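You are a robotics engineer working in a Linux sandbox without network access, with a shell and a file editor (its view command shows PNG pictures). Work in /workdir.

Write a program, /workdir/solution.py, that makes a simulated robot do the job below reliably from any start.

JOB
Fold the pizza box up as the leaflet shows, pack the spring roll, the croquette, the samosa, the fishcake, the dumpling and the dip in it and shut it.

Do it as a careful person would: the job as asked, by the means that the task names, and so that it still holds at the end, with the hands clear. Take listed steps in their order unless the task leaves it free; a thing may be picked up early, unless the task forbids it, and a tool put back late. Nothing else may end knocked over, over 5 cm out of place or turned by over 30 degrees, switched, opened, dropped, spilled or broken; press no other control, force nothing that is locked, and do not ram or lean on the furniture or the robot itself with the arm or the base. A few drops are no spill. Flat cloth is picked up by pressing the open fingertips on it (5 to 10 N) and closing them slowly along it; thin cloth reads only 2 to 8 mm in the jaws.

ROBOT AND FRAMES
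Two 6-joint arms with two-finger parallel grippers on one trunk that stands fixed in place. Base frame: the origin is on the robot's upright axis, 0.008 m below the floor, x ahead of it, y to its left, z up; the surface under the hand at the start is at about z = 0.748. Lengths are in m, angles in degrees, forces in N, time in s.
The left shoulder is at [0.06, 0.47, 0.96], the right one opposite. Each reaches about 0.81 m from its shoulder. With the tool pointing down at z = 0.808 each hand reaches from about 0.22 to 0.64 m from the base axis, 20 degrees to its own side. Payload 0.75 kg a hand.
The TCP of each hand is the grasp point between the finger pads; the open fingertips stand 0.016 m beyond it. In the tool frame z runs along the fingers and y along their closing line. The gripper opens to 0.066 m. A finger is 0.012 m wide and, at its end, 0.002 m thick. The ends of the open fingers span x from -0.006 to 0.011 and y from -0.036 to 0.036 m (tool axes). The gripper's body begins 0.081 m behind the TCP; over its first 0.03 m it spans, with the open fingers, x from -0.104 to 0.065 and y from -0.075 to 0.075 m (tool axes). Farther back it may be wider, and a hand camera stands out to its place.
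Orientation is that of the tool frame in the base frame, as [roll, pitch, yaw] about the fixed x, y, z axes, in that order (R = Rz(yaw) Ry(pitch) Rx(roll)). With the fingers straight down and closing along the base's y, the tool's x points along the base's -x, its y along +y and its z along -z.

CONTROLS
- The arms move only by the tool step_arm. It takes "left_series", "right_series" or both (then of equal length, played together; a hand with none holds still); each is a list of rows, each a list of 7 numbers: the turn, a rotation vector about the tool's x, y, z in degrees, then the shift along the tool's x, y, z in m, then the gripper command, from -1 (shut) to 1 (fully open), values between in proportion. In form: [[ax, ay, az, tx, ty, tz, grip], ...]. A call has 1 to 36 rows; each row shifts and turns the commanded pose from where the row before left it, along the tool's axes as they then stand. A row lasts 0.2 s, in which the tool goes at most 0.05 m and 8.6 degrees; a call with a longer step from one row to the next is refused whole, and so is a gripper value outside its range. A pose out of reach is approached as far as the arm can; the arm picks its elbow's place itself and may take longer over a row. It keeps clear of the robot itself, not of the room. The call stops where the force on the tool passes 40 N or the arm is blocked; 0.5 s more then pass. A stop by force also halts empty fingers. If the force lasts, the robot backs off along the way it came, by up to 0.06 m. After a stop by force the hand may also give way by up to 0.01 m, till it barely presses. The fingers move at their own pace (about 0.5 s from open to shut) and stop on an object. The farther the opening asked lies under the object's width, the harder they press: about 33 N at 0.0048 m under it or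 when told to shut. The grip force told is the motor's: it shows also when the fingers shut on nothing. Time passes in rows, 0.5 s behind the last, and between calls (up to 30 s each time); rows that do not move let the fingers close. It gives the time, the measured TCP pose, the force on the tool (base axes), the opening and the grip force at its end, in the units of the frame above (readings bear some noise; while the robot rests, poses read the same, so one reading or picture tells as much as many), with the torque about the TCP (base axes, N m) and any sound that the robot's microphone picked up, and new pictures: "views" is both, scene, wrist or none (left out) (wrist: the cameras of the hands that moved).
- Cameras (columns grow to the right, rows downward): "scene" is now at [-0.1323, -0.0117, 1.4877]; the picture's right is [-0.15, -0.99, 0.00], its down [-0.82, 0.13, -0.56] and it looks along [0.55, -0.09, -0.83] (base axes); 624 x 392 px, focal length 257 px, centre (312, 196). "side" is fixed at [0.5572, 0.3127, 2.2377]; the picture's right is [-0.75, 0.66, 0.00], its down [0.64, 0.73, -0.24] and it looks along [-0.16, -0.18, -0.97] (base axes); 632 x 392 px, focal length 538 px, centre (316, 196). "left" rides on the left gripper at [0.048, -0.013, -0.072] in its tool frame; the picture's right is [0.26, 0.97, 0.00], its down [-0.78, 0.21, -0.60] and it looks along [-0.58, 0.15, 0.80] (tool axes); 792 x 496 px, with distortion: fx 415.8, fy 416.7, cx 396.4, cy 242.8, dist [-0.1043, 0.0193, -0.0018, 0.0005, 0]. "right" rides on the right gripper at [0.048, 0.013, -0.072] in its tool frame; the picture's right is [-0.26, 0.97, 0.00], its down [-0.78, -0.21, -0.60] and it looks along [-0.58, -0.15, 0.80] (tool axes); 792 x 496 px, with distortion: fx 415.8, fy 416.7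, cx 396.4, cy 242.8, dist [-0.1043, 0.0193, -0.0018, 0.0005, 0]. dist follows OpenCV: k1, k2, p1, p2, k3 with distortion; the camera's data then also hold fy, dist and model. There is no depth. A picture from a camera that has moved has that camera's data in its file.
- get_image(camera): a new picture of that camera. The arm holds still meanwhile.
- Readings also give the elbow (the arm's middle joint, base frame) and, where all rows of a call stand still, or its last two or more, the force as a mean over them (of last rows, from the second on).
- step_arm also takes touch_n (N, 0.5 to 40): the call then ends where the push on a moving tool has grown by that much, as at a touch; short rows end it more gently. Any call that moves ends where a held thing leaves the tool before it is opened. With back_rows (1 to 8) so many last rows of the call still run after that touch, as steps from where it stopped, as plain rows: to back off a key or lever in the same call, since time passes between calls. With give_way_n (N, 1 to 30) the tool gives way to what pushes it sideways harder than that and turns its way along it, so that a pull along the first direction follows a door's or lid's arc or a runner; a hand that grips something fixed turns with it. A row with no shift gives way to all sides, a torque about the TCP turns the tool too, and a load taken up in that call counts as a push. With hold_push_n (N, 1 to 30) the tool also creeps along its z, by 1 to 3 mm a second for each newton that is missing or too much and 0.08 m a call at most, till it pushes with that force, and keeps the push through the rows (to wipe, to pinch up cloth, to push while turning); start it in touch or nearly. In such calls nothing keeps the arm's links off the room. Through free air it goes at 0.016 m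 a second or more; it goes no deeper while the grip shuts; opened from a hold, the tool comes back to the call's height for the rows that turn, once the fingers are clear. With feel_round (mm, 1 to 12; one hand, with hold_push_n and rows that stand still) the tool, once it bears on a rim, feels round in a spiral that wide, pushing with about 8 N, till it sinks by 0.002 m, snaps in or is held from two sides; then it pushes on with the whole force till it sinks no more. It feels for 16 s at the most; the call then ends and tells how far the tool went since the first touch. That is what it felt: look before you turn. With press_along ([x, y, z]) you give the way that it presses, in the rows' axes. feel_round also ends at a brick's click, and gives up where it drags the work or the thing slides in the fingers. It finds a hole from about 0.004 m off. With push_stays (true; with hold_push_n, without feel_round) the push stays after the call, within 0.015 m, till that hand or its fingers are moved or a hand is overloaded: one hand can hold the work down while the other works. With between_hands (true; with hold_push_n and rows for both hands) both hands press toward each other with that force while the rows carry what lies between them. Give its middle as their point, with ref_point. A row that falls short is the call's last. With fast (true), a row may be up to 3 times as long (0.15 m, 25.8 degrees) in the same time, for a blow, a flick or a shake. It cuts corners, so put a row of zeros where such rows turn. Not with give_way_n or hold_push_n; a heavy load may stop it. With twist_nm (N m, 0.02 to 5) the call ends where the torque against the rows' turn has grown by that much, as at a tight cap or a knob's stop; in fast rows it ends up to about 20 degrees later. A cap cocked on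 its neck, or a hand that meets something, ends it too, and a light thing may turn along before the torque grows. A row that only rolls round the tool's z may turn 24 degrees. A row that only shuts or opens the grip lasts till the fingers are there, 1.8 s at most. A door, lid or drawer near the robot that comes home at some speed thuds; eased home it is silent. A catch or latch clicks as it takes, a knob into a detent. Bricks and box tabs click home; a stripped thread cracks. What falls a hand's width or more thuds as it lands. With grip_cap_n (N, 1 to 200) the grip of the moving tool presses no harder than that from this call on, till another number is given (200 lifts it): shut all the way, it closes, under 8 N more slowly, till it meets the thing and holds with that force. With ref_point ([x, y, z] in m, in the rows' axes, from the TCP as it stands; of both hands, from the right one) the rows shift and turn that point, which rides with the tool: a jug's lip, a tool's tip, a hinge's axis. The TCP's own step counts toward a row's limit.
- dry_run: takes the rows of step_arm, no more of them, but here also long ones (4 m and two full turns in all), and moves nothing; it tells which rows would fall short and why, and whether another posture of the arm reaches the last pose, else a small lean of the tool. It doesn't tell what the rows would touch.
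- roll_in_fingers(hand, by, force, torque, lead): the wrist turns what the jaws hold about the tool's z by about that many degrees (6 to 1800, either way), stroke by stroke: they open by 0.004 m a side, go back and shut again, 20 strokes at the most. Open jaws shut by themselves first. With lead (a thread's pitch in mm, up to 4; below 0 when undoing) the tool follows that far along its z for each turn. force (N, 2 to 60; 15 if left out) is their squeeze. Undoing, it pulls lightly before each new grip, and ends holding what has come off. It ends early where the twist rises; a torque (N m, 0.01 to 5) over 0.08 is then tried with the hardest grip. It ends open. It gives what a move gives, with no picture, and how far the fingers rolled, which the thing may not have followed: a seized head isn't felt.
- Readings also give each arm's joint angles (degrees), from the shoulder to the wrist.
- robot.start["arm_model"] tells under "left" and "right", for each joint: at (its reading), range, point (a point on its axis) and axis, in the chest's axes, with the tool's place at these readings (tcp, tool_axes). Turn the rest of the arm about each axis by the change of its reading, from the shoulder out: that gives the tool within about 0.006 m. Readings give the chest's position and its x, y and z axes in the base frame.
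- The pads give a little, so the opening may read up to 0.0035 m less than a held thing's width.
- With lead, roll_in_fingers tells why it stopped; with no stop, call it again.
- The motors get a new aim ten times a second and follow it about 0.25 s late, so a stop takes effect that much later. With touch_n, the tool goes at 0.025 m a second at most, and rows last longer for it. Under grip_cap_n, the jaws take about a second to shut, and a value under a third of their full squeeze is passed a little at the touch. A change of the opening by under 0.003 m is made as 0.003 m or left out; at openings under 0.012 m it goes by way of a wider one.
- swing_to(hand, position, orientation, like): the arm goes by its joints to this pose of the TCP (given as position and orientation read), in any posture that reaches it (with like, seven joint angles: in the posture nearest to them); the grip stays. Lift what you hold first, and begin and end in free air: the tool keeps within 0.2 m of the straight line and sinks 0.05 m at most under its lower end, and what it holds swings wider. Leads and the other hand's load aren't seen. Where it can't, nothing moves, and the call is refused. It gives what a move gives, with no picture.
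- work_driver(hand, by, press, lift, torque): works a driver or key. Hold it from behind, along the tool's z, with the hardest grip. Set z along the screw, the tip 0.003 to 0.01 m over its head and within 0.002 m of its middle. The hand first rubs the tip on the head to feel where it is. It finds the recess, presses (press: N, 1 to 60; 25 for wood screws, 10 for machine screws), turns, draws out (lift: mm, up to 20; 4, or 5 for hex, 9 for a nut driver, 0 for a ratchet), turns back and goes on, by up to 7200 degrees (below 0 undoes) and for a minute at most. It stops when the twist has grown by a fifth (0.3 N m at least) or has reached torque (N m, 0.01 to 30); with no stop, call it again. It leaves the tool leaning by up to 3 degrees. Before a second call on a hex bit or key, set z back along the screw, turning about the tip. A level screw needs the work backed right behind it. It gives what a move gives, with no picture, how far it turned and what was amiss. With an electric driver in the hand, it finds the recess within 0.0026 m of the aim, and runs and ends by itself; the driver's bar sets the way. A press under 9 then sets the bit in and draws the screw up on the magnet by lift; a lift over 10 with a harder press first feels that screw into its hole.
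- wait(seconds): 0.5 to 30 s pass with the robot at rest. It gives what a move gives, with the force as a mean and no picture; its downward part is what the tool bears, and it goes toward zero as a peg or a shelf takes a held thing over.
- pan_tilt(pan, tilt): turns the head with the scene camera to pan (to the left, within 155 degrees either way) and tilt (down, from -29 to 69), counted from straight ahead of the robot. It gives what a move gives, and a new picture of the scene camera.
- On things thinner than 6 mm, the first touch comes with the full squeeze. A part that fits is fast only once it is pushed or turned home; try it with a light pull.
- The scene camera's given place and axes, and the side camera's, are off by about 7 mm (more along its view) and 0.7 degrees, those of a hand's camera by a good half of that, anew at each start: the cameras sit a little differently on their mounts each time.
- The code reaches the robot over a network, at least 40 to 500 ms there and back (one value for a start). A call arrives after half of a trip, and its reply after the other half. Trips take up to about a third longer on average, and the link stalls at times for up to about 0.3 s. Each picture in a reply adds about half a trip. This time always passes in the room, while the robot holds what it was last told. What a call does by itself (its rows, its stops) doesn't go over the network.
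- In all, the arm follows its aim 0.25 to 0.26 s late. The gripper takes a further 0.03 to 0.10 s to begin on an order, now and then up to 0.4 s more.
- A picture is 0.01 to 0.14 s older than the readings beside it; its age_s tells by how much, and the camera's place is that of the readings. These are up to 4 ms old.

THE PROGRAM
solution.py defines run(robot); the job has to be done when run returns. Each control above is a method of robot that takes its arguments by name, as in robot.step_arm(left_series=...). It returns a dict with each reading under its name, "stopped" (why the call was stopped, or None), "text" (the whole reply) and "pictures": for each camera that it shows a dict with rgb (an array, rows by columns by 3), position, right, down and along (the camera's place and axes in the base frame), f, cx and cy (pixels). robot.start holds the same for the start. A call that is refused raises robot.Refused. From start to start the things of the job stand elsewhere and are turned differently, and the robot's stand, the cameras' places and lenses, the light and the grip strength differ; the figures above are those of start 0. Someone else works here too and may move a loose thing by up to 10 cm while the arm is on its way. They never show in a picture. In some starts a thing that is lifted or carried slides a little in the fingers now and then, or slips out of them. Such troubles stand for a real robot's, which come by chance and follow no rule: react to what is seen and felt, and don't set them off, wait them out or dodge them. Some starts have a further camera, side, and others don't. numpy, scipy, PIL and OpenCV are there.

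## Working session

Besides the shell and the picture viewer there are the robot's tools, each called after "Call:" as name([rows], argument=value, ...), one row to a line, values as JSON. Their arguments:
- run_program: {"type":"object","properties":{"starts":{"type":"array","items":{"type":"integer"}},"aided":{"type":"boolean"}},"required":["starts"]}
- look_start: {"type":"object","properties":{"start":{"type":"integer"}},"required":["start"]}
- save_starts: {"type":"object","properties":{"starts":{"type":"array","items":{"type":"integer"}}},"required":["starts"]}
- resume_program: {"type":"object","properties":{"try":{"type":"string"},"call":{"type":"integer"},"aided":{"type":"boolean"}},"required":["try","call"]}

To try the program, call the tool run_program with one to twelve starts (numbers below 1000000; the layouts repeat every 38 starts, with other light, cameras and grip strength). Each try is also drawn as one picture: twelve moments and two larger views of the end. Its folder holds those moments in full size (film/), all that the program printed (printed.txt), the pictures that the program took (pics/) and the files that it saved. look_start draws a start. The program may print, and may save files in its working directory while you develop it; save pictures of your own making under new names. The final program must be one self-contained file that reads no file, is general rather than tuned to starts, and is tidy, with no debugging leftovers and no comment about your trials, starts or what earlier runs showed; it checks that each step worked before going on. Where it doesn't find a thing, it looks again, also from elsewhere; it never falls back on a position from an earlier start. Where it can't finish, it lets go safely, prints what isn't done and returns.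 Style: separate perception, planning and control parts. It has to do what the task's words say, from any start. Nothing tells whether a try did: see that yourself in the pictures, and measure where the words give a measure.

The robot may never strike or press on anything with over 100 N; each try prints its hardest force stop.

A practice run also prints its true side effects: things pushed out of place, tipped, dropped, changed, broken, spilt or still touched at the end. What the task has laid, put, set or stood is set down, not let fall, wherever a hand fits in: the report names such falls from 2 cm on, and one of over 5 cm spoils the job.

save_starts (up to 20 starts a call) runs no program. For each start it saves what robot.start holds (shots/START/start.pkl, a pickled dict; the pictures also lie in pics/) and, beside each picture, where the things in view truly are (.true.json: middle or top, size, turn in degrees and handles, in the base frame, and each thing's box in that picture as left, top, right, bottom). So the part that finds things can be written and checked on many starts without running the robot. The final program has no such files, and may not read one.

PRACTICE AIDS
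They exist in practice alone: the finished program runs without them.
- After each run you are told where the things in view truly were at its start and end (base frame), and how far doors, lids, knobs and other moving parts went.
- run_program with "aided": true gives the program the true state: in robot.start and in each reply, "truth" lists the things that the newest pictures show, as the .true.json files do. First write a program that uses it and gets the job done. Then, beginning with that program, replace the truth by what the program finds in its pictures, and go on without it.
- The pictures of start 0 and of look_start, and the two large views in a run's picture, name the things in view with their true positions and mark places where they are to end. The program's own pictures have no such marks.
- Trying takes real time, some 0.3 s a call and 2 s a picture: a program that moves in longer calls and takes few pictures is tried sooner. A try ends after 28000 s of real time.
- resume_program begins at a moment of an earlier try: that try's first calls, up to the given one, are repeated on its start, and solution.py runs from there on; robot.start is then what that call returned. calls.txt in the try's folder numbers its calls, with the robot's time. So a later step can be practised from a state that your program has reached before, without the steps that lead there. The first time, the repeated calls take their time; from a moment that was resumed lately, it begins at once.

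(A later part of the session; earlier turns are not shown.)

Call:
run_program(starts=[415,416,417,418,419,420,421,422,423,424,425,426])

```text
start 415: the program ran to its end; ended at 1970 s after 927 calls; force stops 0; side effects: none; picture: runs/102_start415/film.png
truly, at the start (base frame, m): pizza box middle [0.364, 0.124, 0.749], turned 0.0 degrees; spring roll middle [0.48, -0.416, 0.769], turned -3.0 degrees; pizza box inside top [0.364, 0.126, 0.75], turned 0.0 degrees; croquette middle [0.528, -0.354, 0.77], turned -12.0 degrees; samosa middle [0.445, -0.329, 0.768], turned 3.0 degrees; fishcake middle [0.543, -0.275, 0.766], turned -7.0 degrees; dumpling middle [0.461, -0.25, 0.77], turned -15.0 degrees; dip middle [0.509, -0.185, 0.773], turned 8.0 degrees; pizza box front wall middle [0.364, -0.008, 0.749], turned to -0.0 degrees (shut 90.0, open 0.0); pizza box wall top middle [0.364, -0.037, 0.749], turned to -0.0 degrees (shut 90.0, open 0.0); pizza box inner wall middle [0.364, -0.065, 0.749], turned to 0.0 degrees (shut 90.0, open 0.0); pizza box left front ear middle [0.237, -0.008, 0.749], turned to -0.0 degrees (shut 90.0, open 0.0); pizza box left side middle [0.237, 0.124, 0.749], turned to -0.0 degrees (shut 90.0, open 0.0); pizza box right front ear middle [0.491, -0.009, 0.749], turned to -0.0 degrees (shut 90.0, open 0.0); pizza box right side middle [0.491, 0.124, 0.749], turned to 0.0 degrees (shut 90.0, open 0.0); chopping board middle [0.495, -0.299, 0.752], turned -7.0 degrees
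truly, at the end (base frame, m): pizza box middle [0.345, 0.077, 0.749], turned 0.0 degrees; spring roll middle [0.294, 0.111, 0.762], turned 90.0 degrees; pizza box inside top [0.345, 0.079, 0.75], turned 0.0 degrees; croquette middle [0.4, 0.1, 0.763], turned -92.0 degrees; samosa middle [0.355, 0.13, 0.761], turned -90.0 degrees; fishcake middle [0.342, 0.071, 0.759], turned -7.0 degrees; dumpling middle [0.385, 0.03, 0.763], turned -15.0 degrees; dip middle [0.311, 0.031, 0.766], turned 9.0 degrees; pizza box left back ear middle [0.271, 0.181, 0.775], turned to 89.5 degrees (shut 90.0, open 0.0); pizza box back wall middle [0.344, 0.185, 0.775], turned to 88.1 degrees (shut 90.0, open 0.0); chopping board middle [0.495, -0.299, 0.752], turned -7.0 degrees; pizza box right back ear middle [0.417, 0.181, 0.774], turned to 89.5 degrees (shut 90.0, open 0.0); pizza box lid middle [0.345, 0.084, 0.797], turned to 93.6 degrees (shut 90.0, open 0.0); pizza box left lid wing middle [0.248, 0.081, 0.777], turned to 92.4 degrees (shut 90.0, open 0.0)
truly, parts that move: pizza box front wall turns from 90 (shut) to 0 (open) degrees: -0 at the start, -2.7 to 91.3 on the way, 89.4 at the end; pizza box wall top turns from 90 (shut) to 0 (open) degrees: -0 at the start, -0 to 97.2 on the way, 89.5 at the end; pizza box inner wall turns from 90 (shut) to 0 (open) degrees: 0 at the start, 0 to 108.5 on the way, 89.7 at the end; pizza box left front ear turns from 90 (shut) to 0 (open) degrees: -0 at the start, -4.4 to 159.2 on the way, 89.6 at the end; pizza box left side turns from 90 (shut) to 0 (open) degrees: -0 at the start, -0 to 137.5 on the way, 89.6 at the end; pizza box right front ear turns from 90 (shut) to 0 (open) degrees: -0 at the start, -11.5 to 157 on the way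, 89.6 at the end; pizza box right side turns from 90 (shut) to 0 (open) degrees: 0 at the start, -0.1 to 141.4 on the way, 90.4 at the end; pizza box back wall turns from 90 (shut) to 0 (open) degrees: -0 at the start, -0.5 to 90.6 on the way, 88.1 at the end

start 416: the program ran to its end; ended at 1899 s after 993 calls; force stops 9, the hardest at 45 N; side effects: none; picture: runs/102_start416/film.png
truly, at the start (base frame, m): pizza box middle [0.452, 0.051, 0.735], turned 6.0 degrees; spring roll middle [0.288, -0.358, 0.755], turned -96.0 degrees; pizza box inside top [0.452, 0.052, 0.736], turned 6.0 degrees; croquette middle [0.348, -0.409, 0.756], turned -105.0 degrees; samosa middle [0.377, -0.326, 0.753], turned -90.0 degrees; fishcake middle [0.426, -0.427, 0.752], turned -100.0 degrees; dumpling middle [0.455, -0.345, 0.756], turned -108.0 degrees; dip middle [0.518, -0.397, 0.759], turned -85.0 degrees; pizza box left side middle [0.326, 0.037, 0.735], turned to 0.0 degrees (shut 90.0, open 0.0); pizza box left front ear middle [0.341, -0.095, 0.735], turned to -0.0 degrees (shut 90.0, open 0.0); pizza box front wall middle [0.467, -0.081, 0.735], turned to -0.0 degrees (shut 90.0, open 0.0); chopping board middle [0.404, -0.377, 0.738], turned -100.0 degrees; pizza box wall top middle [0.47, -0.109, 0.735], turned to -0.0 degrees (shut 90.0, open 0.0); pizza box left back ear middle [0.311, 0.168, 0.735], turned to 0.0 degrees (shut 90.0, open 0.0); pizza box inner wall middle [0.473, -0.138, 0.735], turned to 0.0 degrees (shut 90.0, open 0.0); pizza box back wall middle [0.438, 0.182, 0.735], turned to -0.0 degrees (shut 90.0, open 0.0)
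truly, at the end (base frame, m): pizza box middle [0.351, 0.062, 0.735], turned 0.0 degrees; spring roll middle [0.29, -0.354, 0.755], turned -96.0 degrees; pizza box inside top [0.351, 0.064, 0.736], turned 0.0 degrees; croquette middle [0.35, -0.406, 0.756], turned -105.0 degrees; samosa middle [0.379, -0.324, 0.753], turned -90.0 degrees; fishcake middle [0.428, -0.424, 0.752], turned -100.0 degrees; dumpling middle [0.457, -0.343, 0.756], turned -108.0 degrees; dip middle [0.519, -0.395, 0.759], turned -85.0 degrees; pizza box lid flap middle [0.351, 0.386, 0.877], turned to 75.8 degrees (shut 90.0, open 0.0); pizza box left lid wing middle [0.255, 0.296, 0.826], turned to 92.2 degrees (shut 90.0, open 0.0); pizza box lid middle [0.351, 0.303, 0.806], turned to 4.7 degrees (shut 90.0, open 0.0); pizza box right lid wing middle [0.447, 0.296, 0.826], turned to 92.1 degrees (shut 90.0, open 0.0); chopping board middle [0.406, -0.375, 0.738], turned -100.0 degrees; pizza box back wall middle [0.351, 0.192, 0.746], turned to 24.9 degrees (shut 90.0, open 0.0); pizza box left back ear middle [0.278, 0.164, 0.76], turned to 92.6 degrees (shut 90.0, open 0.0); pizza box right back ear middle [0.424, 0.164, 0.76], turned to 93.1 degrees (shut 90.0, open 0.0)
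truly, parts that move: pizza box left side turns from 90 (shut) to 0 (open) degrees: 0 at the start, 0 to 136 on the way, 90.1 at the end; pizza box left front ear turns from 90 (shut) to 0 (open) degrees: -0 at the start, -2.3 to 157.1 on the way, 89.6 at the end; pizza box front wall turns from 90 (shut) to 0 (open) degrees: -0 at the start, -0.4 to 91.3 on the way, 89.4 at the end; pizza box wall top turns from 90 (shut) to 0 (open) degrees: -0 at the start, -0.1 to 98.6 on the way, 90.2 at the end; pizza box left back ear turns from 90 (shut) to 0 (open) degrees: 0 at the start, -1.8 to 159 on the way, 92.6 at the end; pizza box inner wall turns from 90 (shut) to 0 (open) degrees: 0 at the start, 0 to 108.4 on the way, 89 at the end; pizza box back wall turns from 90 (shut) to 0 (open) degrees: -0 at the start, -2.3 to 79.9 on the way, 24.9 at the end; pizza box right side turns from 90 (shut) to 0 (open) degrees: 0 at the start, -0.1 to 140.4 on the way, 89.7 at the end
Trying to fold the wings in: the card slipped out of the jaws
Trying to pack the spring roll: the right arm was stopped in row 1 (right hand): the force on the tool passed its limit at 41 N (the readings are from after the stop); the commanded pose is now the measured one
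Trying to pack the spring roll: the right arm was stopped in row 1 (right hand): the force on the tool passed its limit at 41 N (the readings are from after the stop); the commanded pose is now the measured one
Trying to pack the spring roll: the right arm was stopped in row 1 (right hand): the force on the tool passed its limit at 41 N (the readings are from after the stop); the commanded pose is now the measured one
Trying to pack the spring roll: the right arm was stopped in row 1 (right hand): the force on the tool passed its limit at 45 N (the readings are from after the stop); the commanded pose is now the measured one
Trying to pack the spring roll: the right arm was stopped in row 1 (right hand): the force on the tool passed its limit at 40 N (the readings are from after the stop); the commanded pose is now the measured one
Trying to pack the spring roll: the right arm was stopped in row 1 (right hand): the force on the tool passed its limit at 44 N (the readings are from after the stop); the commanded pose is now the measured one
Trying to pack the spring roll: the right arm was stopped in row 1 (right hand): the force on the tool passed its limit at 41 N (the readings are from after the stop); the commanded pose is now the measured one
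Trying to pack the spring roll: the right arm was stopped in row 1 (right hand): the force on the tool passed its limit at 42 N (the readings are from after the stop); the commanded pose is now the measured one
Trying to pack the spring roll: the right arm was stopped in row 1 (right hand): the force on the tool passed its limit at 43 N (the readings are from after the stop); the commanded pose is now the measured one

start 417: the program ran to its end; ended at 2049 s after 1032 calls; force stops 0; side effects: none; picture: runs/102_start417/film.png
truly, at the start (base frame, m): pizza box middle [0.371, 0.321, 0.736], turned -13.0 degrees; spring roll middle [0.538, -0.068, 0.756], turned 95.0 degrees; pizza box inside top [0.372, 0.323, 0.737], turned -13.0 degrees; croquette middle [0.469, -0.029, 0.757], turned 86.0 degrees; samosa middle [0.457, -0.116, 0.755], turned 101.0 degrees; fishcake middle [0.389, -0.026, 0.753], turned 91.0 degrees; dumpling middle [0.376, -0.112, 0.757], turned 83.0 degrees; dip middle [0.305, -0.073, 0.76], turned 106.0 degrees; pizza box front wall middle [0.343, 0.192, 0.736], turned to -0.0 degrees (shut 90.0, open 0.0); chopping board middle [0.42, -0.071, 0.739], turned 91.0 degrees; pizza box right side middle [0.496, 0.293, 0.736], turned to 0.0 degrees (shut 90.0, open 0.0); pizza box right front ear middle [0.467, 0.164, 0.736], turned to -0.0 degrees (shut 90.0, open 0.0); pizza box wall top middle [0.336, 0.164, 0.736], turned to -0.0 degrees (shut 90.0, open 0.0); pizza box inner wall middle [0.33, 0.136, 0.736], turned to 0.0 degrees (shut 90.0, open 0.0); pizza box left side middle [0.247, 0.349, 0.736], turned to 0.0 degrees (shut 90.0, open 0.0); pizza box left front ear middle [0.219, 0.219, 0.736], turned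 to -0.0 degrees (shut 90.0, open 0.0)
truly, at the end (base frame, m): pizza box middle [0.373, 0.142, 0.736], turned 0.0 degrees; spring roll middle [0.321, 0.177, 0.749], turned 90.0 degrees; pizza box inside top [0.373, 0.144, 0.737], turned 0.0 degrees; croquette middle [0.426, 0.164, 0.75], turned 92.0 degrees; samosa middle [0.373, 0.199, 0.748], turned -1.0 degrees; fishcake middle [0.373, 0.138, 0.746], turned 31.0 degrees; dumpling middle [0.412, 0.099, 0.75], turned 49.0 degrees; dip middle [0.334, 0.092, 0.753], turned 106.0 degrees; pizza box left back ear middle [0.3, 0.246, 0.761], turned to 89.6 degrees (shut 90.0, open 0.0); pizza box back wall middle [0.373, 0.25, 0.762], turned to 87.6 degrees (shut 90.0, open 0.0); pizza box right back ear middle [0.446, 0.245, 0.762], turned to 90.4 degrees (shut 90.0, open 0.0); pizza box lid middle [0.373, 0.149, 0.787], turned to 92.3 degrees (shut 90.0, open 0.0); pizza box left lid wing middle [0.277, 0.146, 0.767], turned to 92.7 degrees (shut 90.0, open 0.0); pizza box left side middle [0.272, 0.142, 0.762], turned to 90.1 degrees (shut 90.0, open 0.0); pizza box right lid wing middle [0.469, 0.145, 0.767], turned to 92.8 degrees (shut 90.0, open 0.0); pizza box right side middle [0.475, 0.142, 0.762], turned to 89.5 degrees (shut 90.0, open 0.0)
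truly, parts that move: pizza box front wall turns from 90 (shut) to 0 (open) degrees: -0 at the start, -2.2 to 91.3 on the way, 89.4 at the end; pizza box right side turns from 90 (shut) to 0 (open) degrees: 0 at the start, -0.1 to 140.5 on the way, 89.5 at the end; pizza box right front ear turns from 90 (shut) to 0 (open) degrees: -0 at the start, -11.2 to 156.8 on the way, 89.6 at the end; pizza box wall top turns from 90 (shut) to 0 (open) degrees: -0 at the start, -0.1 to 98.6 on the way, 88.8 at the end; pizza box inner wall turns from 90 (shut) to 0 (open) degrees: 0 at the start, 0 to 108.5 on the way, 90.4 at the end; pizza box left side turns from 90 (shut) to 0 (open) degrees: 0 at the start, 0 to 138.3 on the way, 90.1 at the end; pizza box left front ear turns from 90 (shut) to 0 (open) degrees: -0 at the start, -5.7 to 157.8 on the way, 89.6 at the end; pizza box back wall turns from 90 (shut) to 0 (open) degrees: -0 at the start, -3.8 to 90.6 on the way, 87.6 at the end

start 418: the program ran to its end; ended at 1755 s after 936 calls; force stops 1, the hardest at 40 N; side effects: none; picture: runs/102_start418/film.png
truly, at the start (base frame, m): pizza box middle [0.317, 0.192, 0.74], turned 21.0 degrees; spring roll middle [0.489, -0.351, 0.76], turned 4.0 degrees; pizza box inside top [0.316, 0.194, 0.741], turned 21.0 degrees; croquette middle [0.529, -0.283, 0.761], turned -5.0 degrees; samosa middle [0.444, -0.268, 0.758], turned 10.0 degrees; fishcake middle [0.535, -0.203, 0.757], turned 0.0 degrees; dumpling middle [0.45, -0.188, 0.761], turned -8.0 degrees; dip middle [0.49, -0.118, 0.764], turned 15.0 degrees; pizza box front wall middle [0.365, 0.069, 0.74], turned to -0.0 degrees (shut 90.0, open 0.0); pizza box wall top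 middle [0.375, 0.042, 0.74], turned to -0.0 degrees (shut 90.0, open 0.0); pizza box inner wall middle [0.386, 0.016, 0.74], turned to 0.0 degrees (shut 90.0, open 0.0); pizza box left front ear middle [0.247, 0.023, 0.74], turned to -0.0 degrees (shut 90.0, open 0.0); pizza box right front ear middle [0.483, 0.115, 0.74], turned to -0.0 degrees (shut 90.0, open 0.0); pizza box left side middle [0.198, 0.146, 0.74], turned to 0.0 degrees (shut 90.0, open 0.0); pizza box right side middle [0.435, 0.239, 0.74], turned to 0.0 degrees (shut 90.0, open 0.0); chopping board middle [0.489, -0.233, 0.743], turned 0.0 degrees
truly, at the end (base frame, m): pizza box middle [0.352, 0.06, 0.74], turned -1.0 degrees; spring roll middle [0.302, 0.095, 0.753], turned -91.0 degrees; croquette middle [0.408, 0.085, 0.754], turned -93.0 degrees; samosa middle [0.351, 0.123, 0.751], turned 90.0 degrees; fishcake middle [0.348, 0.053, 0.75], turned -2.0 degrees; dumpling middle [0.39, 0.006, 0.754], turned -11.0 degrees; dip middle [0.316, 0.016, 0.757], turned 13.0 degrees; pizza box back wall middle [0.355, 0.167, 0.765], turned to 87.4 degrees (shut 90.0, open 0.0); pizza box right back ear middle [0.428, 0.162, 0.765], turned to 89.4 degrees (shut 90.0, open 0.0); chopping board middle [0.49, -0.233, 0.743], turned 0.0 degrees
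truly, parts that move: pizza box front wall turns from 90 (shut) to 0 (open) degrees: -0 at the start, -1 to 91.3 on the way, 89.4 at the end; pizza box wall top turns from 90 (shut) to 0 (open) degrees: -0 at the start, -0 to 98.6 on the way, 89.4 at the end; pizza box inner wall turns from 90 (shut) to 0 (open) degrees: 0 at the start, 0 to 104.3 on the way, 89.8 at the end; pizza box left front ear turns from 90 (shut) to 0 (open) degrees: -0 at the start, -4.7 to 157.9 on the way, 89.6 at the end; pizza box right front ear turns from 90 (shut) to 0 (open) degrees: -0 at the start, -8.9 to 158.4 on the way, 89.6 at the end; pizza box left side turns from 90 (shut) to 0 (open) degrees: 0 at the start, -0.1 to 137.6 on the way, 89.9 at the end; pizza box right side turns from 90 (shut) to 0 (open) degrees: 0 at the start, -0.1 to 140.2 on the way, 89.5 at the end; pizza box back wall turns from 90 (shut) to 0 (open) degrees: -0 at the start, -2.9 to 90.6 on the way, 87.4 at the end
Trying to fold the sides up: the left arm was stopped in row 2 (left hand): the force on the tool passed its limit at 40 N (the readings are from after the stop); the commanded pose is now the measured one

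start 419: the program ran to its end; ended at 864 s after 340 calls; force stops 0; side effects: none; picture: runs/102_start419/film.png
truly, at the start (base frame, m): pizza box middle [0.318, 0.288, 0.735], turned 16.0 degrees; spring roll middle [0.436, 0.022, 0.756], turned -150.0 degrees; pizza box inside top [0.318, 0.289, 0.737], turned 16.0 degrees; croquette middle [0.43, -0.057, 0.757], turned -159.0 degrees; samosa middle [0.513, -0.032, 0.754], turned -144.0 degrees; fishcake middle [0.461, -0.131, 0.753], turned -154.0 degrees; dumpling middle [0.544, -0.107, 0.757], turned -162.0 degrees; dip middle [0.538, -0.188, 0.759], turned -139.0 degrees; pizza box front wall middle [0.354, 0.16, 0.735], turned to -0.0 degrees (shut 90.0, open 0.0); pizza box wall top middle [0.361, 0.133, 0.735], turned to -0.0 degrees (shut 90.0, open 0.0); pizza box inner wall middle [0.369, 0.105, 0.735], turned to 0.0 degrees (shut 90.0, open 0.0); pizza box right front ear middle [0.476, 0.194, 0.735], turned to -0.0 degrees (shut 90.0, open 0.0); pizza box left front ear middle [0.231, 0.126, 0.735], turned to -0.0 degrees (shut 90.0, open 0.0); pizza box right side middle [0.44, 0.322, 0.735], turned to 0.0 degrees (shut 90.0, open 0.0); pizza box left side middle [0.196, 0.253, 0.735], turned to 0.0 degrees (shut 90.0, open 0.0); pizza box leaflet middle [0.604, 0.368, 0.866], turned -90.0 degrees
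truly, at the end (base frame, m): pizza box middle [0.286, 0.279, 0.735], turned 16.0 degrees; spring roll middle [0.436, 0.022, 0.756], turned -150.0 degrees; pizza box inside top [0.285, 0.28, 0.737], turned 16.0 degrees; croquette middle [0.43, -0.057, 0.757], turned -159.0 degrees; samosa middle [0.513, -0.032, 0.754], turned -144.0 degrees; fishcake middle [0.461, -0.131, 0.753], turned -154.0 degrees; dumpling middle [0.544, -0.107, 0.757], turned -162.0 degrees; dip middle [0.538, -0.188, 0.759], turned -139.0 degrees; pizza box right back ear middle [0.35, 0.435, 0.761], turned to -2.2 degrees (shut 90.0, open 0.0); pizza box back wall middle [0.249, 0.406, 0.735], turned to 0.0 degrees (shut 90.0, open 0.0); pizza box right side middle [0.386, 0.308, 0.761], turned to 83.4 degrees (shut 90.0, open 0.0); pizza box lid middle [0.214, 0.528, 0.735], turned to -0.0 degrees (shut 90.0, open 0.0); pizza box right lid wing middle [0.325, 0.564, 0.735], turned to 0.1 degrees (shut 90.0, open 0.0); pizza box left side middle [0.163, 0.244, 0.735], turned to 0.0 degrees (shut 90.0, open 0.0); pizza box leaflet middle [0.604, 0.368, 0.866], turned -90.0 degrees; pizza box lid flap middle [0.18, 0.646, 0.735], turned to 0.0 degrees (shut 90.0, open 0.0)
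truly, parts that move: pizza box front wall turns from 90 (shut) to 0 (open) degrees: -0 at the start, -0 to 0.8 on the way, 0.2 at the end; pizza box wall top turns from 90 (shut) to 0 (open) degrees: -0 at the start, -0 to 0.3 on the way, 0.3 at the end; pizza box inner wall turns from 90 (shut) to 0 (open) degrees: 0 at the start, 0 to 0 on the way, 0 at the end; pizza box right front ear turns from 90 (shut) to 0 (open) degrees: -0 at the start, -8.3 to -0 on the way, -1 at the end; pizza box left front ear turns from 90 (shut) to 0 (open) degrees: -0 at the start, -0 to -0 on the way, -0 at the end; pizza box right side turns from 90 (shut) to 0 (open) degrees: 0 at the start, -0.1 to 139.9 on the way, 83.4 at the end; pizza box left side turns from 90 (shut) to 0 (open) degrees: 0 at the start, 0 to 0 on the way, 0 at the end; pizza box back wall turns from 90 (shut) to 0 (open) degrees: -0 at the start, -3.9 to -0 on the way, 0 at the end
Trying to fold the sides up: the box could not be brought to a place where the hands can work on it
Trying to fold the sides up: the box could not be brought to a place where the hands can work on it
Trying to fold the sides up: the box could not be brought to a place where the hands can work on it
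Trying to fold the sides up: the box could not be brought to a place where the hands can work on it
Trying to fold the sides up: the box could not be brought to a place where the hands can work on it
Trying to fold the sides up: the box could not be brought to a place where the hands can work on it
Trying to fold the sides up: the box could not be brought to a place where the hands can work on it
Trying to fold the sides up: the box could not be brought to a place where the hands can work on it
Trying to fold the sides up: the box could not be brought to a place where the hands can work on it

start 420: the program ran to its end; ended at 2084 s after 1015 calls; force stops 1, the hardest at 40 N; side effects: none; picture: runs/102_start420/film.png
truly, at the start (base frame, m): pizza box middle [0.439, 0.196, 0.748], turned -13.0 degrees; spring roll middle [0.336, -0.151, 0.769], turned -93.0 degrees; pizza box inside top [0.439, 0.198, 0.75], turned -13.0 degrees; croquette middle [0.398, -0.199, 0.77], turned -102.0 degrees; samosa middle [0.423, -0.115, 0.767], turned -87.0 degrees; fishcake middle [0.477, -0.214, 0.766], turned -97.0 degrees; dumpling middle [0.502, -0.131, 0.77], turned -105.0 degrees; dip middle [0.567, -0.179, 0.772], turned -82.0 degrees; pizza box left front ear middle [0.285, 0.096, 0.748], turned to -0.0 degrees (shut 90.0, open 0.0); pizza box front wall middle [0.409, 0.068, 0.748], turned to -0.0 degrees (shut 90.0, open 0.0); pizza box wall top middle [0.402, 0.039, 0.748], turned to -0.0 degrees (shut 90.0, open 0.0); chopping board middle [0.453, -0.165, 0.752], turned -97.0 degrees; pizza box inner wall middle [0.396, 0.012, 0.748], turned to 0.0 degrees (shut 90.0, open 0.0); pizza box left side middle [0.315, 0.225, 0.748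], turned to 0.0 degrees (shut 90.0, open 0.0); pizza box right front ear middle [0.533, 0.039, 0.748], turned to -0.0 degrees (shut 90.0, open 0.0); pizza box left back ear middle [0.345, 0.354, 0.748], turned to 0.0 degrees (shut 90.0, open 0.0)
truly, at the end (base frame, m): pizza box middle [0.38, 0.06, 0.748], turned -8.0 degrees; spring roll middle [0.333, 0.099, 0.762], turned -97.0 degrees; croquette middle [0.434, 0.07, 0.763], turned 80.0 degrees; samosa middle [0.394, 0.113, 0.76], turned 169.0 degrees; fishcake middle [0.38, 0.054, 0.759], turned -105.0 degrees; dumpling middle [0.413, 0.007, 0.763], turned -84.0 degrees; dip middle [0.339, 0.016, 0.765], turned -90.0 degrees; pizza box left back ear middle [0.322, 0.172, 0.774], turned to 89.9 degrees (shut 90.0, open 0.0); pizza box back wall middle [0.395, 0.165, 0.774], turned to 89.4 degrees (shut 90.0, open 0.0); pizza box right back ear middle [0.467, 0.152, 0.774], turned to 89.9 degrees (shut 90.0, open 0.0); chopping board middle [0.453, -0.165, 0.752], turned -97.0 degrees
truly, parts that move: pizza box left front ear turns from 90 (shut) to 0 (open) degrees: -0 at the start, -2.1 to 158.5 on the way, 89.6 at the end; pizza box front wall turns from 90 (shut) to 0 (open) degrees: -0 at the start, -7.3 to 91.4 on the way, 89.4 at the end; pizza box wall top turns from 90 (shut) to 0 (open) degrees: -0 at the start, -0.1 to 96.6 on the way, 90.8 at the end; pizza box inner wall turns from 90 (shut) to 0 (open) degrees: 0 at the start, -0.1 to 105.7 on the way, 88.4 at the end; pizza box left side turns from 90 (shut) to 0 (open) degrees: 0 at the start, -0.1 to 135.9 on the way, 89.5 at the end; pizza box right front ear turns from 90 (shut) to 0 (open) degrees: -0 at the start, -7.8 to 157 on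 the way, 89.6 at the end; pizza box left back ear turns from 90 (shut) to 0 (open) degrees: 0 at the start, -1.7 to 159.2 on the way, 89.9 at the end; pizza box back wall turns from 90 (shut) to 0 (open) degrees: -0 at the start, -2.6 to 90.6 on the way, 89.4 at the end
Trying to fold the sides up: the left arm was stopped in row 5 (left hand): the force on the tool passed its limit at 40 N (the readings are from after the stop); the commanded pose is now the measured one
Trying to fold the sides up: a pose is out of the left arm's reach

start 421: the program ran to its end; ended at 1823 s after 906 calls; force stops 0; side effects: none; picture: runs/102_start421/film.png
truly, at the start (base frame, m): pizza box middle [0.425, 0.165, 0.741], turned 2.0 degrees; spring roll middle [0.651, -0.311, 0.761], turned 77.0 degrees; pizza box inside top [0.425, 0.166, 0.742], turned 2.0 degrees; croquette middle [0.597, -0.253, 0.762], turned 68.0 degrees; samosa middle [0.558, -0.331, 0.76], turned 83.0 degrees; fishcake middle [0.523, -0.225, 0.758], turned 73.0 degrees; dumpling middle [0.483, -0.301, 0.762], turned 65.0 degrees; dip middle [0.428, -0.242, 0.765], turned 88.0 degrees; pizza box left front ear middle [0.302, 0.029, 0.741], turned to -0.0 degrees (shut 90.0, open 0.0); pizza box front wall middle [0.429, 0.032, 0.741], turned to -0.0 degrees (shut 90.0, open 0.0); chopping board middle [0.538, -0.276, 0.744], turned 73.0 degrees; pizza box wall top middle [0.43, 0.004, 0.741], turned to -0.0 degrees (shut 90.0, open 0.0); pizza box left side middle [0.298, 0.161, 0.741], turned to 0.0 degrees (shut 90.0, open 0.0); pizza box inner wall middle [0.43, -0.025, 0.741], turned to 0.0 degrees (shut 90.0, open 0.0); pizza box right front ear middle [0.556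, 0.036, 0.741], turned to -0.0 degrees (shut 90.0, open 0.0); pizza box right side middle [0.552, 0.168, 0.741], turned to 0.0 degrees (shut 90.0, open 0.0)
truly, at the end (base frame, m): pizza box middle [0.366, 0.062, 0.741], turned -1.0 degrees; spring roll middle [0.318, 0.095, 0.754], turned 89.0 degrees; pizza box inside top [0.366, 0.064, 0.742], turned -1.0 degrees; croquette middle [0.421, 0.08, 0.755], turned 86.0 degrees; samosa middle [0.376, 0.106, 0.753], turned 150.0 degrees; fishcake middle [0.363, 0.058, 0.751], turned 73.0 degrees; dumpling middle [0.403, 0.007, 0.755], turned 63.0 degrees; dip middle [0.328, 0.012, 0.758], turned 86.0 degrees; pizza box left back ear middle [0.294, 0.166, 0.767], turned to 89.5 degrees (shut 90.0, open 0.0); pizza box back wall middle [0.367, 0.17, 0.767], turned to 87.5 degrees (shut 90.0, open 0.0); pizza box right back ear middle [0.441, 0.165, 0.767], turned to 89.4 degrees (shut 90.0, open 0.0); chopping board middle [0.538, -0.276, 0.744], turned 73.0 degrees
truly, parts that move: pizza box left front ear turns from 90 (shut) to 0 (open) degrees: -0 at the start, -4.7 to 158.2 on the way, 89.6 at the end; pizza box front wall turns from 90 (shut) to 0 (open) degrees: -0 at the start, -2.1 to 91.3 on the way, 89.4 at the end; pizza box wall top turns from 90 (shut) to 0 (open) degrees: -0 at the start, -0.1 to 98.2 on the way, 89.9 at the end; pizza box left side turns from 90 (shut) to 0 (open) degrees: 0 at the start, -0.1 to 137.7 on the way, 89.8 at the end; pizza box inner wall turns from 90 (shut) to 0 (open) degrees: 0 at the start, 0 to 108.7 on the way, 89.3 at the end; pizza box right front ear turns from 90 (shut) to 0 (open) degrees: -0 at the start, -11.5 to 159.4 on the way, 89.6 at the end; pizza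 box right side turns from 90 (shut) to 0 (open) degrees: 0 at the start, -0.1 to 141.4 on the way, 89.3 at the end; pizza box left back ear turns from 90 (shut) to 0 (open) degrees: 0 at the start, -4.9 to 159.1 on the way, 89.5 at the end

start 422: the program ran to its end; ended at 1745 s after 926 calls; force stops 0; side effects: none; picture: runs/102_start422/film.png
truly, at the start (base frame, m): pizza box middle [0.387, 0.142, 0.742], turned 11.0 degrees; spring roll middle [0.417, -0.245, 0.762], turned -114.0 degrees; pizza box inside top [0.387, 0.144, 0.743], turned 11.0 degrees; croquette middle [0.458, -0.312, 0.763], turned -123.0 degrees; samosa middle [0.511, -0.243, 0.761], turned -108.0 degrees; fishcake middle [0.527, -0.353, 0.759], turned -118.0 degrees; dumpling middle [0.58, -0.285, 0.763], turned -126.0 degrees; dip middle [0.623, -0.353, 0.766], turned -103.0 degrees; pizza box front wall middle [0.412, 0.012, 0.742], turned to -0.0 degrees (shut 90.0, open 0.0); pizza box left front ear middle [0.287, -0.012, 0.742], turned to -0.0 degrees (shut 90.0, open 0.0); pizza box wall top middle [0.417, -0.016, 0.742], turned to -0.0 degrees (shut 90.0, open 0.0); pizza box left side middle [0.262, 0.118, 0.742], turned to 0.0 degrees (shut 90.0, open 0.0); chopping board middle [0.521, -0.3, 0.745], turned -118.0 degrees; pizza box inner wall middle [0.422, -0.044, 0.742], turned to 0.0 degrees (shut 90.0, open 0.0); pizza box right front ear middle [0.536, 0.035, 0.742], turned to -0.0 degrees (shut 90.0, open 0.0); pizza box right side middle [0.512, 0.166, 0.742], turned to 0.0 degrees (shut 90.0, open 0.0)
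truly, at the end (base frame, m): pizza box middle [0.344, 0.079, 0.742], turned -1.0 degrees; spring roll middle [0.291, 0.11, 0.755], turned -84.0 degrees; pizza box inside top [0.344, 0.081, 0.743], turned -1.0 degrees; croquette middle [0.397, 0.094, 0.756], turned 83.0 degrees; samosa middle [0.348, 0.133, 0.754], turned -151.0 degrees; fishcake middle [0.339, 0.076, 0.752], turned -83.0 degrees; dumpling middle [0.383, 0.03, 0.756], turned -130.0 degrees; dip middle [0.307, 0.032, 0.759], turned -103.0 degrees; pizza box left back ear middle [0.272, 0.184, 0.768], turned to 89.4 degrees (shut 90.0, open 0.0); pizza box back wall middle [0.346, 0.187, 0.768], turned to 87.6 degrees (shut 90.0, open 0.0); pizza box right back ear middle [0.419, 0.181, 0.768], turned to 89.5 degrees (shut 90.0, open 0.0); chopping board middle [0.521, -0.299, 0.745], turned -118.0 degrees; pizza box lid middle [0.344, 0.086, 0.792], turned to 92.9 degrees (shut 90.0, open 0.0); pizza box left lid wing middle [0.248, 0.085, 0.772], turned to 93.3 degrees (shut 90.0, open 0.0)
truly, parts that move: pizza box front wall turns from 90 (shut) to 0 (open) degrees: -0 at the start, -1.4 to 91.3 on the way, 89.4 at the end; pizza box left front ear turns from 90 (shut) to 0 (open) degrees: -0 at the start, -6.3 to 157.7 on the way, 89.6 at the end; pizza box wall top turns from 90 (shut) to 0 (open) degrees: -0 at the start, -0.1 to 98.1 on the way, 90.7 at the end; pizza box left side turns from 90 (shut) to 0 (open) degrees: 0 at the start, -0.1 to 138.5 on the way, 89.6 at the end; pizza box inner wall turns from 90 (shut) to 0 (open) degrees: 0 at the start, 0 to 108.7 on the way, 88.5 at the end; pizza box right front ear turns from 90 (shut) to 0 (open) degrees: -0 at the start, -8.5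 to 156.8 on the way, 89.6 at the end; pizza box right side turns from 90 (shut) to 0 (open) degrees: 0 at the start, -0.1 to 140 on the way, 89.6 at the end; pizza box back wall turns from 90 (shut) to 0 (open) degrees: -0 at the start, -0.8 to 90.6 on the way, 87.6 at the end

start 423: the program ran to its end; ended at 1805 s after 975 calls; force stops 0; side effects: none; picture: runs/102_start423/film.png
truly, at the start (base frame, m): pizza box middle [0.336, 0.27, 0.735], turned -13.0 degrees; spring roll middle [0.443, -0.037, 0.755], turned -141.0 degrees; pizza box inside top [0.336, 0.271, 0.736], turned -13.0 degrees; croquette middle [0.449, -0.116, 0.756], turned -150.0 degrees; samosa middle [0.528, -0.078, 0.754], turned -135.0 degrees; fishcake middle [0.491, -0.184, 0.752], turned -145.0 degrees; dumpling middle [0.569, -0.147, 0.756], turned -153.0 degrees; dip middle [0.577, -0.227, 0.759], turned -130.0 degrees; pizza box front wall middle [0.306, 0.141, 0.735], turned to -0.0 degrees (shut 90.0, open 0.0); pizza box wall top middle [0.3, 0.113, 0.735], turned to -0.0 degrees (shut 90.0, open 0.0); pizza box inner wall middle [0.294, 0.085, 0.735], turned to 0.0 degrees (shut 90.0, open 0.0); pizza box right front ear middle [0.43, 0.112, 0.735], turned to -0.0 degrees (shut 90.0, open 0.0); pizza box left front ear middle [0.183, 0.169, 0.735], turned to -0.0 degrees (shut 90.0, open 0.0); pizza box right side middle [0.46, 0.242, 0.735], turned to 0.0 degrees (shut 90.0, open 0.0); pizza box left side middle [0.212, 0.298, 0.735], turned to 0.0 degrees (shut 90.0, open 0.0); chopping board middle [0.511, -0.133, 0.738], turned -145.0 degrees
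truly, at the end (base frame, m): pizza box middle [0.325, 0.145, 0.735], turned -7.0 degrees; spring roll middle [0.276, 0.19, 0.748], turned 84.0 degrees; pizza box inside top [0.325, 0.147, 0.736], turned -7.0 degrees; croquette middle [0.38, 0.159, 0.749], turned -97.0 degrees; samosa middle [0.338, 0.204, 0.747], turned -8.0 degrees; fishcake middle [0.325, 0.141, 0.745], turned -122.0 degrees; dumpling middle [0.359, 0.092, 0.749], turned -160.0 degrees; dip middle [0.281, 0.099, 0.752], turned -137.0 degrees; pizza box left back ear middle [0.265, 0.257, 0.76], turned to 89.5 degrees (shut 90.0, open 0.0); pizza box back wall middle [0.338, 0.252, 0.761], turned to 88.3 degrees (shut 90.0, open 0.0); pizza box right back ear middle [0.41, 0.239, 0.761], turned to 90.0 degrees (shut 90.0, open 0.0); pizza box lid middle [0.325, 0.152, 0.784], turned to 92.9 degrees (shut 90.0, open 0.0); pizza box left lid wing middle [0.23, 0.161, 0.763], turned to 93.2 degrees (shut 90.0, open 0.0); pizza box left side middle [0.224, 0.158, 0.761], turned to 90.5 degrees (shut 90.0, open 0.0); pizza box right lid wing middle [0.42, 0.137, 0.763], turned to 92.6 degrees (shut 90.0, open 0.0); pizza box right side middle [0.426, 0.133, 0.761], turned to 89.4 degrees (shut 90.0, open 0.0)
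truly, parts that move: pizza box front wall turns from 90 (shut) to 0 (open) degrees: -0 at the start, -3.1 to 91.3 on the way, 89.4 at the end; pizza box wall top turns from 90 (shut) to 0 (open) degrees: -0 at the start, -0.1 to 98 on the way, 89.5 at the end; pizza box inner wall turns from 90 (shut) to 0 (open) degrees: 0 at the start, 0 to 106.1 on the way, 89.7 at the end; pizza box right front ear turns from 90 (shut) to 0 (open) degrees: -0 at the start, -11.7 to 155.2 on the way, 89.6 at the end; pizza box left front ear turns from 90 (shut) to 0 (open) degrees: -0 at the start, -6.2 to 158.4 on the way, 89.6 at the end; pizza box right side turns from 90 (shut) to 0 (open) degrees: 0 at the start, -0.1 to 140.6 on the way, 89.4 at the end; pizza box left side turns from 90 (shut) to 0 (open) degrees: 0 at the start, 0 to 138.6 on the way, 90.5 at the end; pizza box back wall turns from 90 (shut) to 0 (open) degrees: -0 at the start, -2.1 to 90.6 on the way, 88.3 at the end

start 424: the program ran to its end; ended at 1872 s after 1014 calls; force stops 0; side effects: none; picture: runs/102_start424/film.png
truly, at the start (base frame, m): pizza box middle [0.44, 0.202, 0.743], turned 12.0 degrees; spring roll middle [0.527, -0.146, 0.764], turned 93.0 degrees; pizza box inside top [0.44, 0.203, 0.745], turned 12.0 degrees; croquette middle [0.46, -0.105, 0.765], turned 84.0 degrees; samosa middle [0.444, -0.191, 0.762], turned 99.0 degrees; fishcake middle [0.38, -0.099, 0.761], turned 89.0 degrees; dumpling middle [0.364, -0.184, 0.765], turned 81.0 degrees; dip middle [0.294, -0.143, 0.767], turned 104.0 degrees; chopping board middle [0.409, -0.144, 0.747], turned 89.0 degrees; pizza box left side middle [0.316, 0.175, 0.743], turned to 0.0 degrees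 (shut 90.0, open 0.0); pizza box left front ear middle [0.344, 0.045, 0.743], turned to -0.0 degrees (shut 90.0, open 0.0); pizza box front wall middle [0.468, 0.072, 0.743], turned to -0.0 degrees (shut 90.0, open 0.0); pizza box left back ear middle [0.288, 0.304, 0.743], turned to 0.0 degrees (shut 90.0, open 0.0); pizza box wall top middle [0.474, 0.044, 0.743], turned to -0.0 degrees (shut 90.0, open 0.0); pizza box inner wall middle [0.48, 0.017, 0.743], turned to 0.0 degrees (shut 90.0, open 0.0); pizza box back wall middle [0.412, 0.331, 0.743], turned to -0.0 degrees (shut 90.0, open 0.0)
truly, at the end (base frame, m): pizza box middle [0.357, 0.128, 0.743], turned 0.0 degrees; spring roll middle [0.306, 0.157, 0.757], turned 90.0 degrees; pizza box inside top [0.357, 0.13, 0.745], turned 0.0 degrees; croquette middle [0.409, 0.151, 0.758], turned 90.0 degrees; samosa middle [0.364, 0.185, 0.755], turned 2.0 degrees; fishcake middle [0.355, 0.125, 0.754], turned 88.0 degrees; dumpling middle [0.395, 0.077, 0.758], turned 79.0 degrees; dip middle [0.32, 0.082, 0.76], turned 104.0 degrees; pizza box left back ear middle [0.284, 0.232, 0.769], turned to 89.6 degrees (shut 90.0, open 0.0); pizza box back wall middle [0.357, 0.236, 0.769], turned to 88.7 degrees (shut 90.0, open 0.0); pizza box right back ear middle [0.43, 0.232, 0.769], turned to 90.2 degrees (shut 90.0, open 0.0); pizza box lid middle [0.357, 0.134, 0.792], turned to 92.6 degrees (shut 90.0, open 0.0); pizza box left lid wing middle [0.261, 0.131, 0.772], turned to 93.2 degrees (shut 90.0, open 0.0); pizza box left side middle [0.255, 0.128, 0.769], turned to 89.7 degrees (shut 90.0, open 0.0); chopping board middle [0.41, -0.146, 0.747], turned 89.0 degrees; pizza box right lid wing middle [0.453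, 0.131, 0.772], turned to 92.6 degrees (shut 90.0, open 0.0)
truly, parts that move: pizza box left side turns from 90 (shut) to 0 (open) degrees: 0 at the start, -0.1 to 138.9 on the way, 89.7 at the end; pizza box left front ear turns from 90 (shut) to 0 (open) degrees: -0 at the start, -6.7 to 157.4 on the way, 89.6 at the end; pizza box front wall turns from 90 (shut) to 0 (open) degrees: -0 at the start, -2.4 to 91.3 on the way, 89.4 at the end; pizza box left back ear turns from 90 (shut) to 0 (open) degrees: 0 at the start, -7.5 to 157.8 on the way, 89.6 at the end; pizza box wall top turns from 90 (shut) to 0 (open) degrees: -0 at the start, -0.1 to 98.5 on the way, 90.2 at the end; pizza box inner wall turns from 90 (shut) to 0 (open) degrees: 0 at the start, -0.1 to 105 on the way, 89 at the end; pizza box back wall turns from 90 (shut) to 0 (open) degrees: -0 at the start, -1.1 to 90.6 on the way, 88.7 at the end; pizza box left lid wing turns from 90 (shut) to 0 (open) degrees: 0 at the start, 0 to 161.9 on the way, 93.2 at the end

start 425: the program ran to its end; ended at 2277 s after 1038 calls; force stops 2, the hardest at 40 N; side effects: none; picture: runs/102_start425/film.png
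truly, at the start (base frame, m): pizza box middle [0.337, 0.248, 0.739], turned -3.0 degrees; spring roll middle [0.348, -0.28, 0.759], turned -5.0 degrees; pizza box inside top [0.337, 0.249, 0.74], turned -3.0 degrees; croquette middle [0.398, -0.219, 0.76], turned -14.0 degrees; samosa middle [0.315, -0.192, 0.757], turned 1.0 degrees; fishcake middle [0.415, -0.141, 0.756], turned -9.0 degrees; dumpling middle [0.333, -0.113, 0.76], turned -17.0 degrees; dip middle [0.383, -0.05, 0.763], turned 6.0 degrees; pizza box inner wall middle [0.327, 0.058, 0.739], turned to 0.0 degrees (shut 90.0, open 0.0); pizza box wall top middle [0.329, 0.087, 0.739], turned to -0.0 degrees (shut 90.0, open 0.0); pizza box front wall middle [0.33, 0.116, 0.739], turned to -0.0 degrees (shut 90.0, open 0.0); chopping board middle [0.366, -0.164, 0.742], turned -9.0 degrees; pizza box right front ear middle [0.457, 0.109, 0.739], turned to -0.0 degrees (shut 90.0, open 0.0); pizza box left front ear middle [0.203, 0.122, 0.739], turned to -0.0 degrees (shut 90.0, open 0.0); pizza box right side middle [0.464, 0.241, 0.739], turned to 0.0 degrees (shut 90.0, open 0.0); pizza box left side middle [0.21, 0.254, 0.739], turned to 0.0 degrees (shut 90.0, open 0.0)
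truly, at the end (base frame, m): pizza box middle [0.317, 0.175, 0.739], turned -9.0 degrees; spring roll middle [0.272, 0.217, 0.752], turned 82.0 degrees; pizza box inside top [0.317, 0.177, 0.74], turned -9.0 degrees; croquette middle [0.372, 0.191, 0.753], turned 82.0 degrees; samosa middle [0.332, 0.23, 0.75], turned -10.0 degrees; fishcake middle [0.318, 0.171, 0.749], turned -18.0 degrees; dumpling middle [0.348, 0.123, 0.753], turned -84.0 degrees; dip middle [0.275, 0.14, 0.756], turned -2.0 degrees; pizza box left back ear middle [0.26, 0.288, 0.764], turned to 89.5 degrees (shut 90.0, open 0.0); pizza box back wall middle [0.333, 0.281, 0.764], turned to 88.2 degrees (shut 90.0, open 0.0); pizza box right back ear middle [0.405, 0.266, 0.764], turned to 89.8 degrees (shut 90.0, open 0.0); pizza box lid middle [0.318, 0.181, 0.787], turned to 93.3 degrees (shut 90.0, open 0.0); pizza box left lid wing middle [0.223, 0.193, 0.767], turned to 93.1 degrees (shut 90.0, open 0.0); pizza box left side middle [0.217, 0.19, 0.764], turned to 90.1 degrees (shut 90.0, open 0.0); pizza box right lid wing middle [0.412, 0.164, 0.767], turned to 92.4 degrees (shut 90.0, open 0.0); pizza box right side middle [0.417, 0.16, 0.764], turned to 89.5 degrees (shut 90.0, open 0.0)
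truly, parts that move: pizza box inner wall turns from 90 (shut) to 0 (open) degrees: 0 at the start, 0 to 107.2 on the way, 94.4 at the end; pizza box wall top turns from 90 (shut) to 0 (open) degrees: -0 at the start, -0 to 97.7 on the way, 84.8 at the end; pizza box front wall turns from 90 (shut) to 0 (open) degrees: -0 at the start, -1.4 to 91.3 on the way, 89.5 at the end; pizza box right front ear turns from 90 (shut) to 0 (open) degrees: -0 at the start, -12.6 to 159.7 on the way, 89.6 at the end; pizza box left front ear turns from 90 (shut) to 0 (open) degrees: -0 at the start, -6.5 to 157.3 on the way, 89.6 at the end; pizza box right side turns from 90 (shut) to 0 (open) degrees: 0 at the start, 0 to 141.2 on the way, 89.5 at the end; pizza box left side turns from 90 (shut) to 0 (open) degrees: 0 at the start, -0.1 to 138.5 on the way, 90.1 at the end; pizza box back wall turns from 90 (shut) to 0 (open) degrees: -0 at the start, -0.8 to 90.6 on the way, 88.2 at the end
Trying to fold the sides up: the left arm was stopped in row 3 (left hand): the force on the tool passed its limit at 40 N (the readings are from after the stop); the commanded pose is now the measured one
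Trying to fold the sides up: the left arm was stopped in row 2 (left hand): the force on the tool passed its limit at 40 N (the readings are from after the stop); the commanded pose is now the measured one

start 426: the program ran to its end; ended at 1981 s after 1006 calls; force stops 1, the hardest at 40 N; side effects: none; picture: runs/102_start426/film.png
truly, at the start (base frame, m): pizza box middle [0.416, 0.12, 0.741], turned -4.0 degrees; spring roll middle [0.392, -0.221, 0.762], turned -85.0 degrees; pizza box inside top [0.416, 0.122, 0.743], turned -4.0 degrees; croquette middle [0.461, -0.26, 0.763], turned -94.0 degrees; samosa middle [0.474, -0.174, 0.76], turned -79.0 degrees; fishcake middle [0.541, -0.264, 0.759], turned -89.0 degrees; dumpling middle [0.554, -0.179, 0.763], turned -97.0 degrees; dip middle [0.625, -0.218, 0.765], turned -74.0 degrees; pizza box left side middle [0.29, 0.13, 0.741], turned to 0.0 degrees (shut 90.0, open 0.0); pizza box left front ear middle [0.28, -0.002, 0.741], turned to -0.0 degrees (shut 90.0, open 0.0); pizza box front wall middle [0.406, -0.012, 0.741], turned to -0.0 degrees (shut 90.0, open 0.0); chopping board middle [0.51, -0.22, 0.745], turned -89.0 degrees; pizza box wall top middle [0.404, -0.04, 0.741], turned to -0.0 degrees (shut 90.0, open 0.0); pizza box inner wall middle [0.402, -0.069, 0.741], turned to 0.0 degrees (shut 90.0, open 0.0); pizza box left back ear middle [0.3, 0.261, 0.741], turned to 0.0 degrees (shut 90.0, open 0.0); pizza box back wall middle [0.426, 0.252, 0.741], turned to -0.0 degrees (shut 90.0, open 0.0)
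truly, at the end (base frame, m): pizza box middle [0.389, 0.036, 0.741], turned 17.0 degrees; spring roll middle [0.328, 0.052, 0.755], turned -73.0 degrees; pizza box inside top [0.389, 0.038, 0.743], turned 17.0 degrees; croquette middle [0.439, 0.071, 0.756], turned 105.0 degrees; samosa middle [0.375, 0.095, 0.753], turned -134.0 degrees; fishcake middle [0.392, 0.032, 0.752], turned -110.0 degrees; dumpling middle [0.444, -0.001, 0.756], turned -112.0 degrees; dip middle [0.367, -0.014, 0.758], turned -118.0 degrees; pizza box back wall middle [0.359, 0.139, 0.767], turned to 88.0 degrees (shut 90.0, open 0.0); pizza box right back ear middle [0.431, 0.154, 0.767], turned to 93.7 degrees (shut 90.0, open 0.0); pizza box left back ear middle [0.29, 0.112, 0.767], turned to 94.1 degrees (shut 90.0, open 0.0); chopping board middle [0.51, -0.22, 0.745], turned -89.0 degrees
truly, parts that move: pizza box left side turns from 90 (shut) to 0 (open) degrees: 0 at the start, 0 to 138.1 on the way, 89.8 at the end; pizza box left front ear turns from 90 (shut) to 0 (open) degrees: -0 at the start, -5.3 to 157.1 on the way, 89.6 at the end; pizza box front wall turns from 90 (shut) to 0 (open) degrees: -0 at the start, -0.3 to 91.3 on the way, 89.4 at the end; pizza box wall top turns from 90 (shut) to 0 (open) degrees: -0 at the start, -0.1 to 97.3 on the way, 88.8 at the end; pizza box inner wall turns from 90 (shut) to 0 (open) degrees: 0 at the start, -0.1 to 108.8 on the way, 90.4 at the end; pizza box left back ear turns from 90 (shut) to 0 (open) degrees: 0 at the start, -5.7 to 158.5 on the way, 94.1 at the end; pizza box back wall turns from 90 (shut) to 0 (open) degrees: -0 at the start, -3.4 to 90.6 on the way, 88 at the end; pizza box right side turns from 90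 (shut) to 0 (open) degrees: 0 at the start, -0.1 to 141.8 on the way, 89.6 at the end
Trying to fold the sides up: the left arm was stopped in row 2 (left hand): the force on the tool passed its limit at 40 N (the readings are from after the stop); the commanded pose is now the measured one
```

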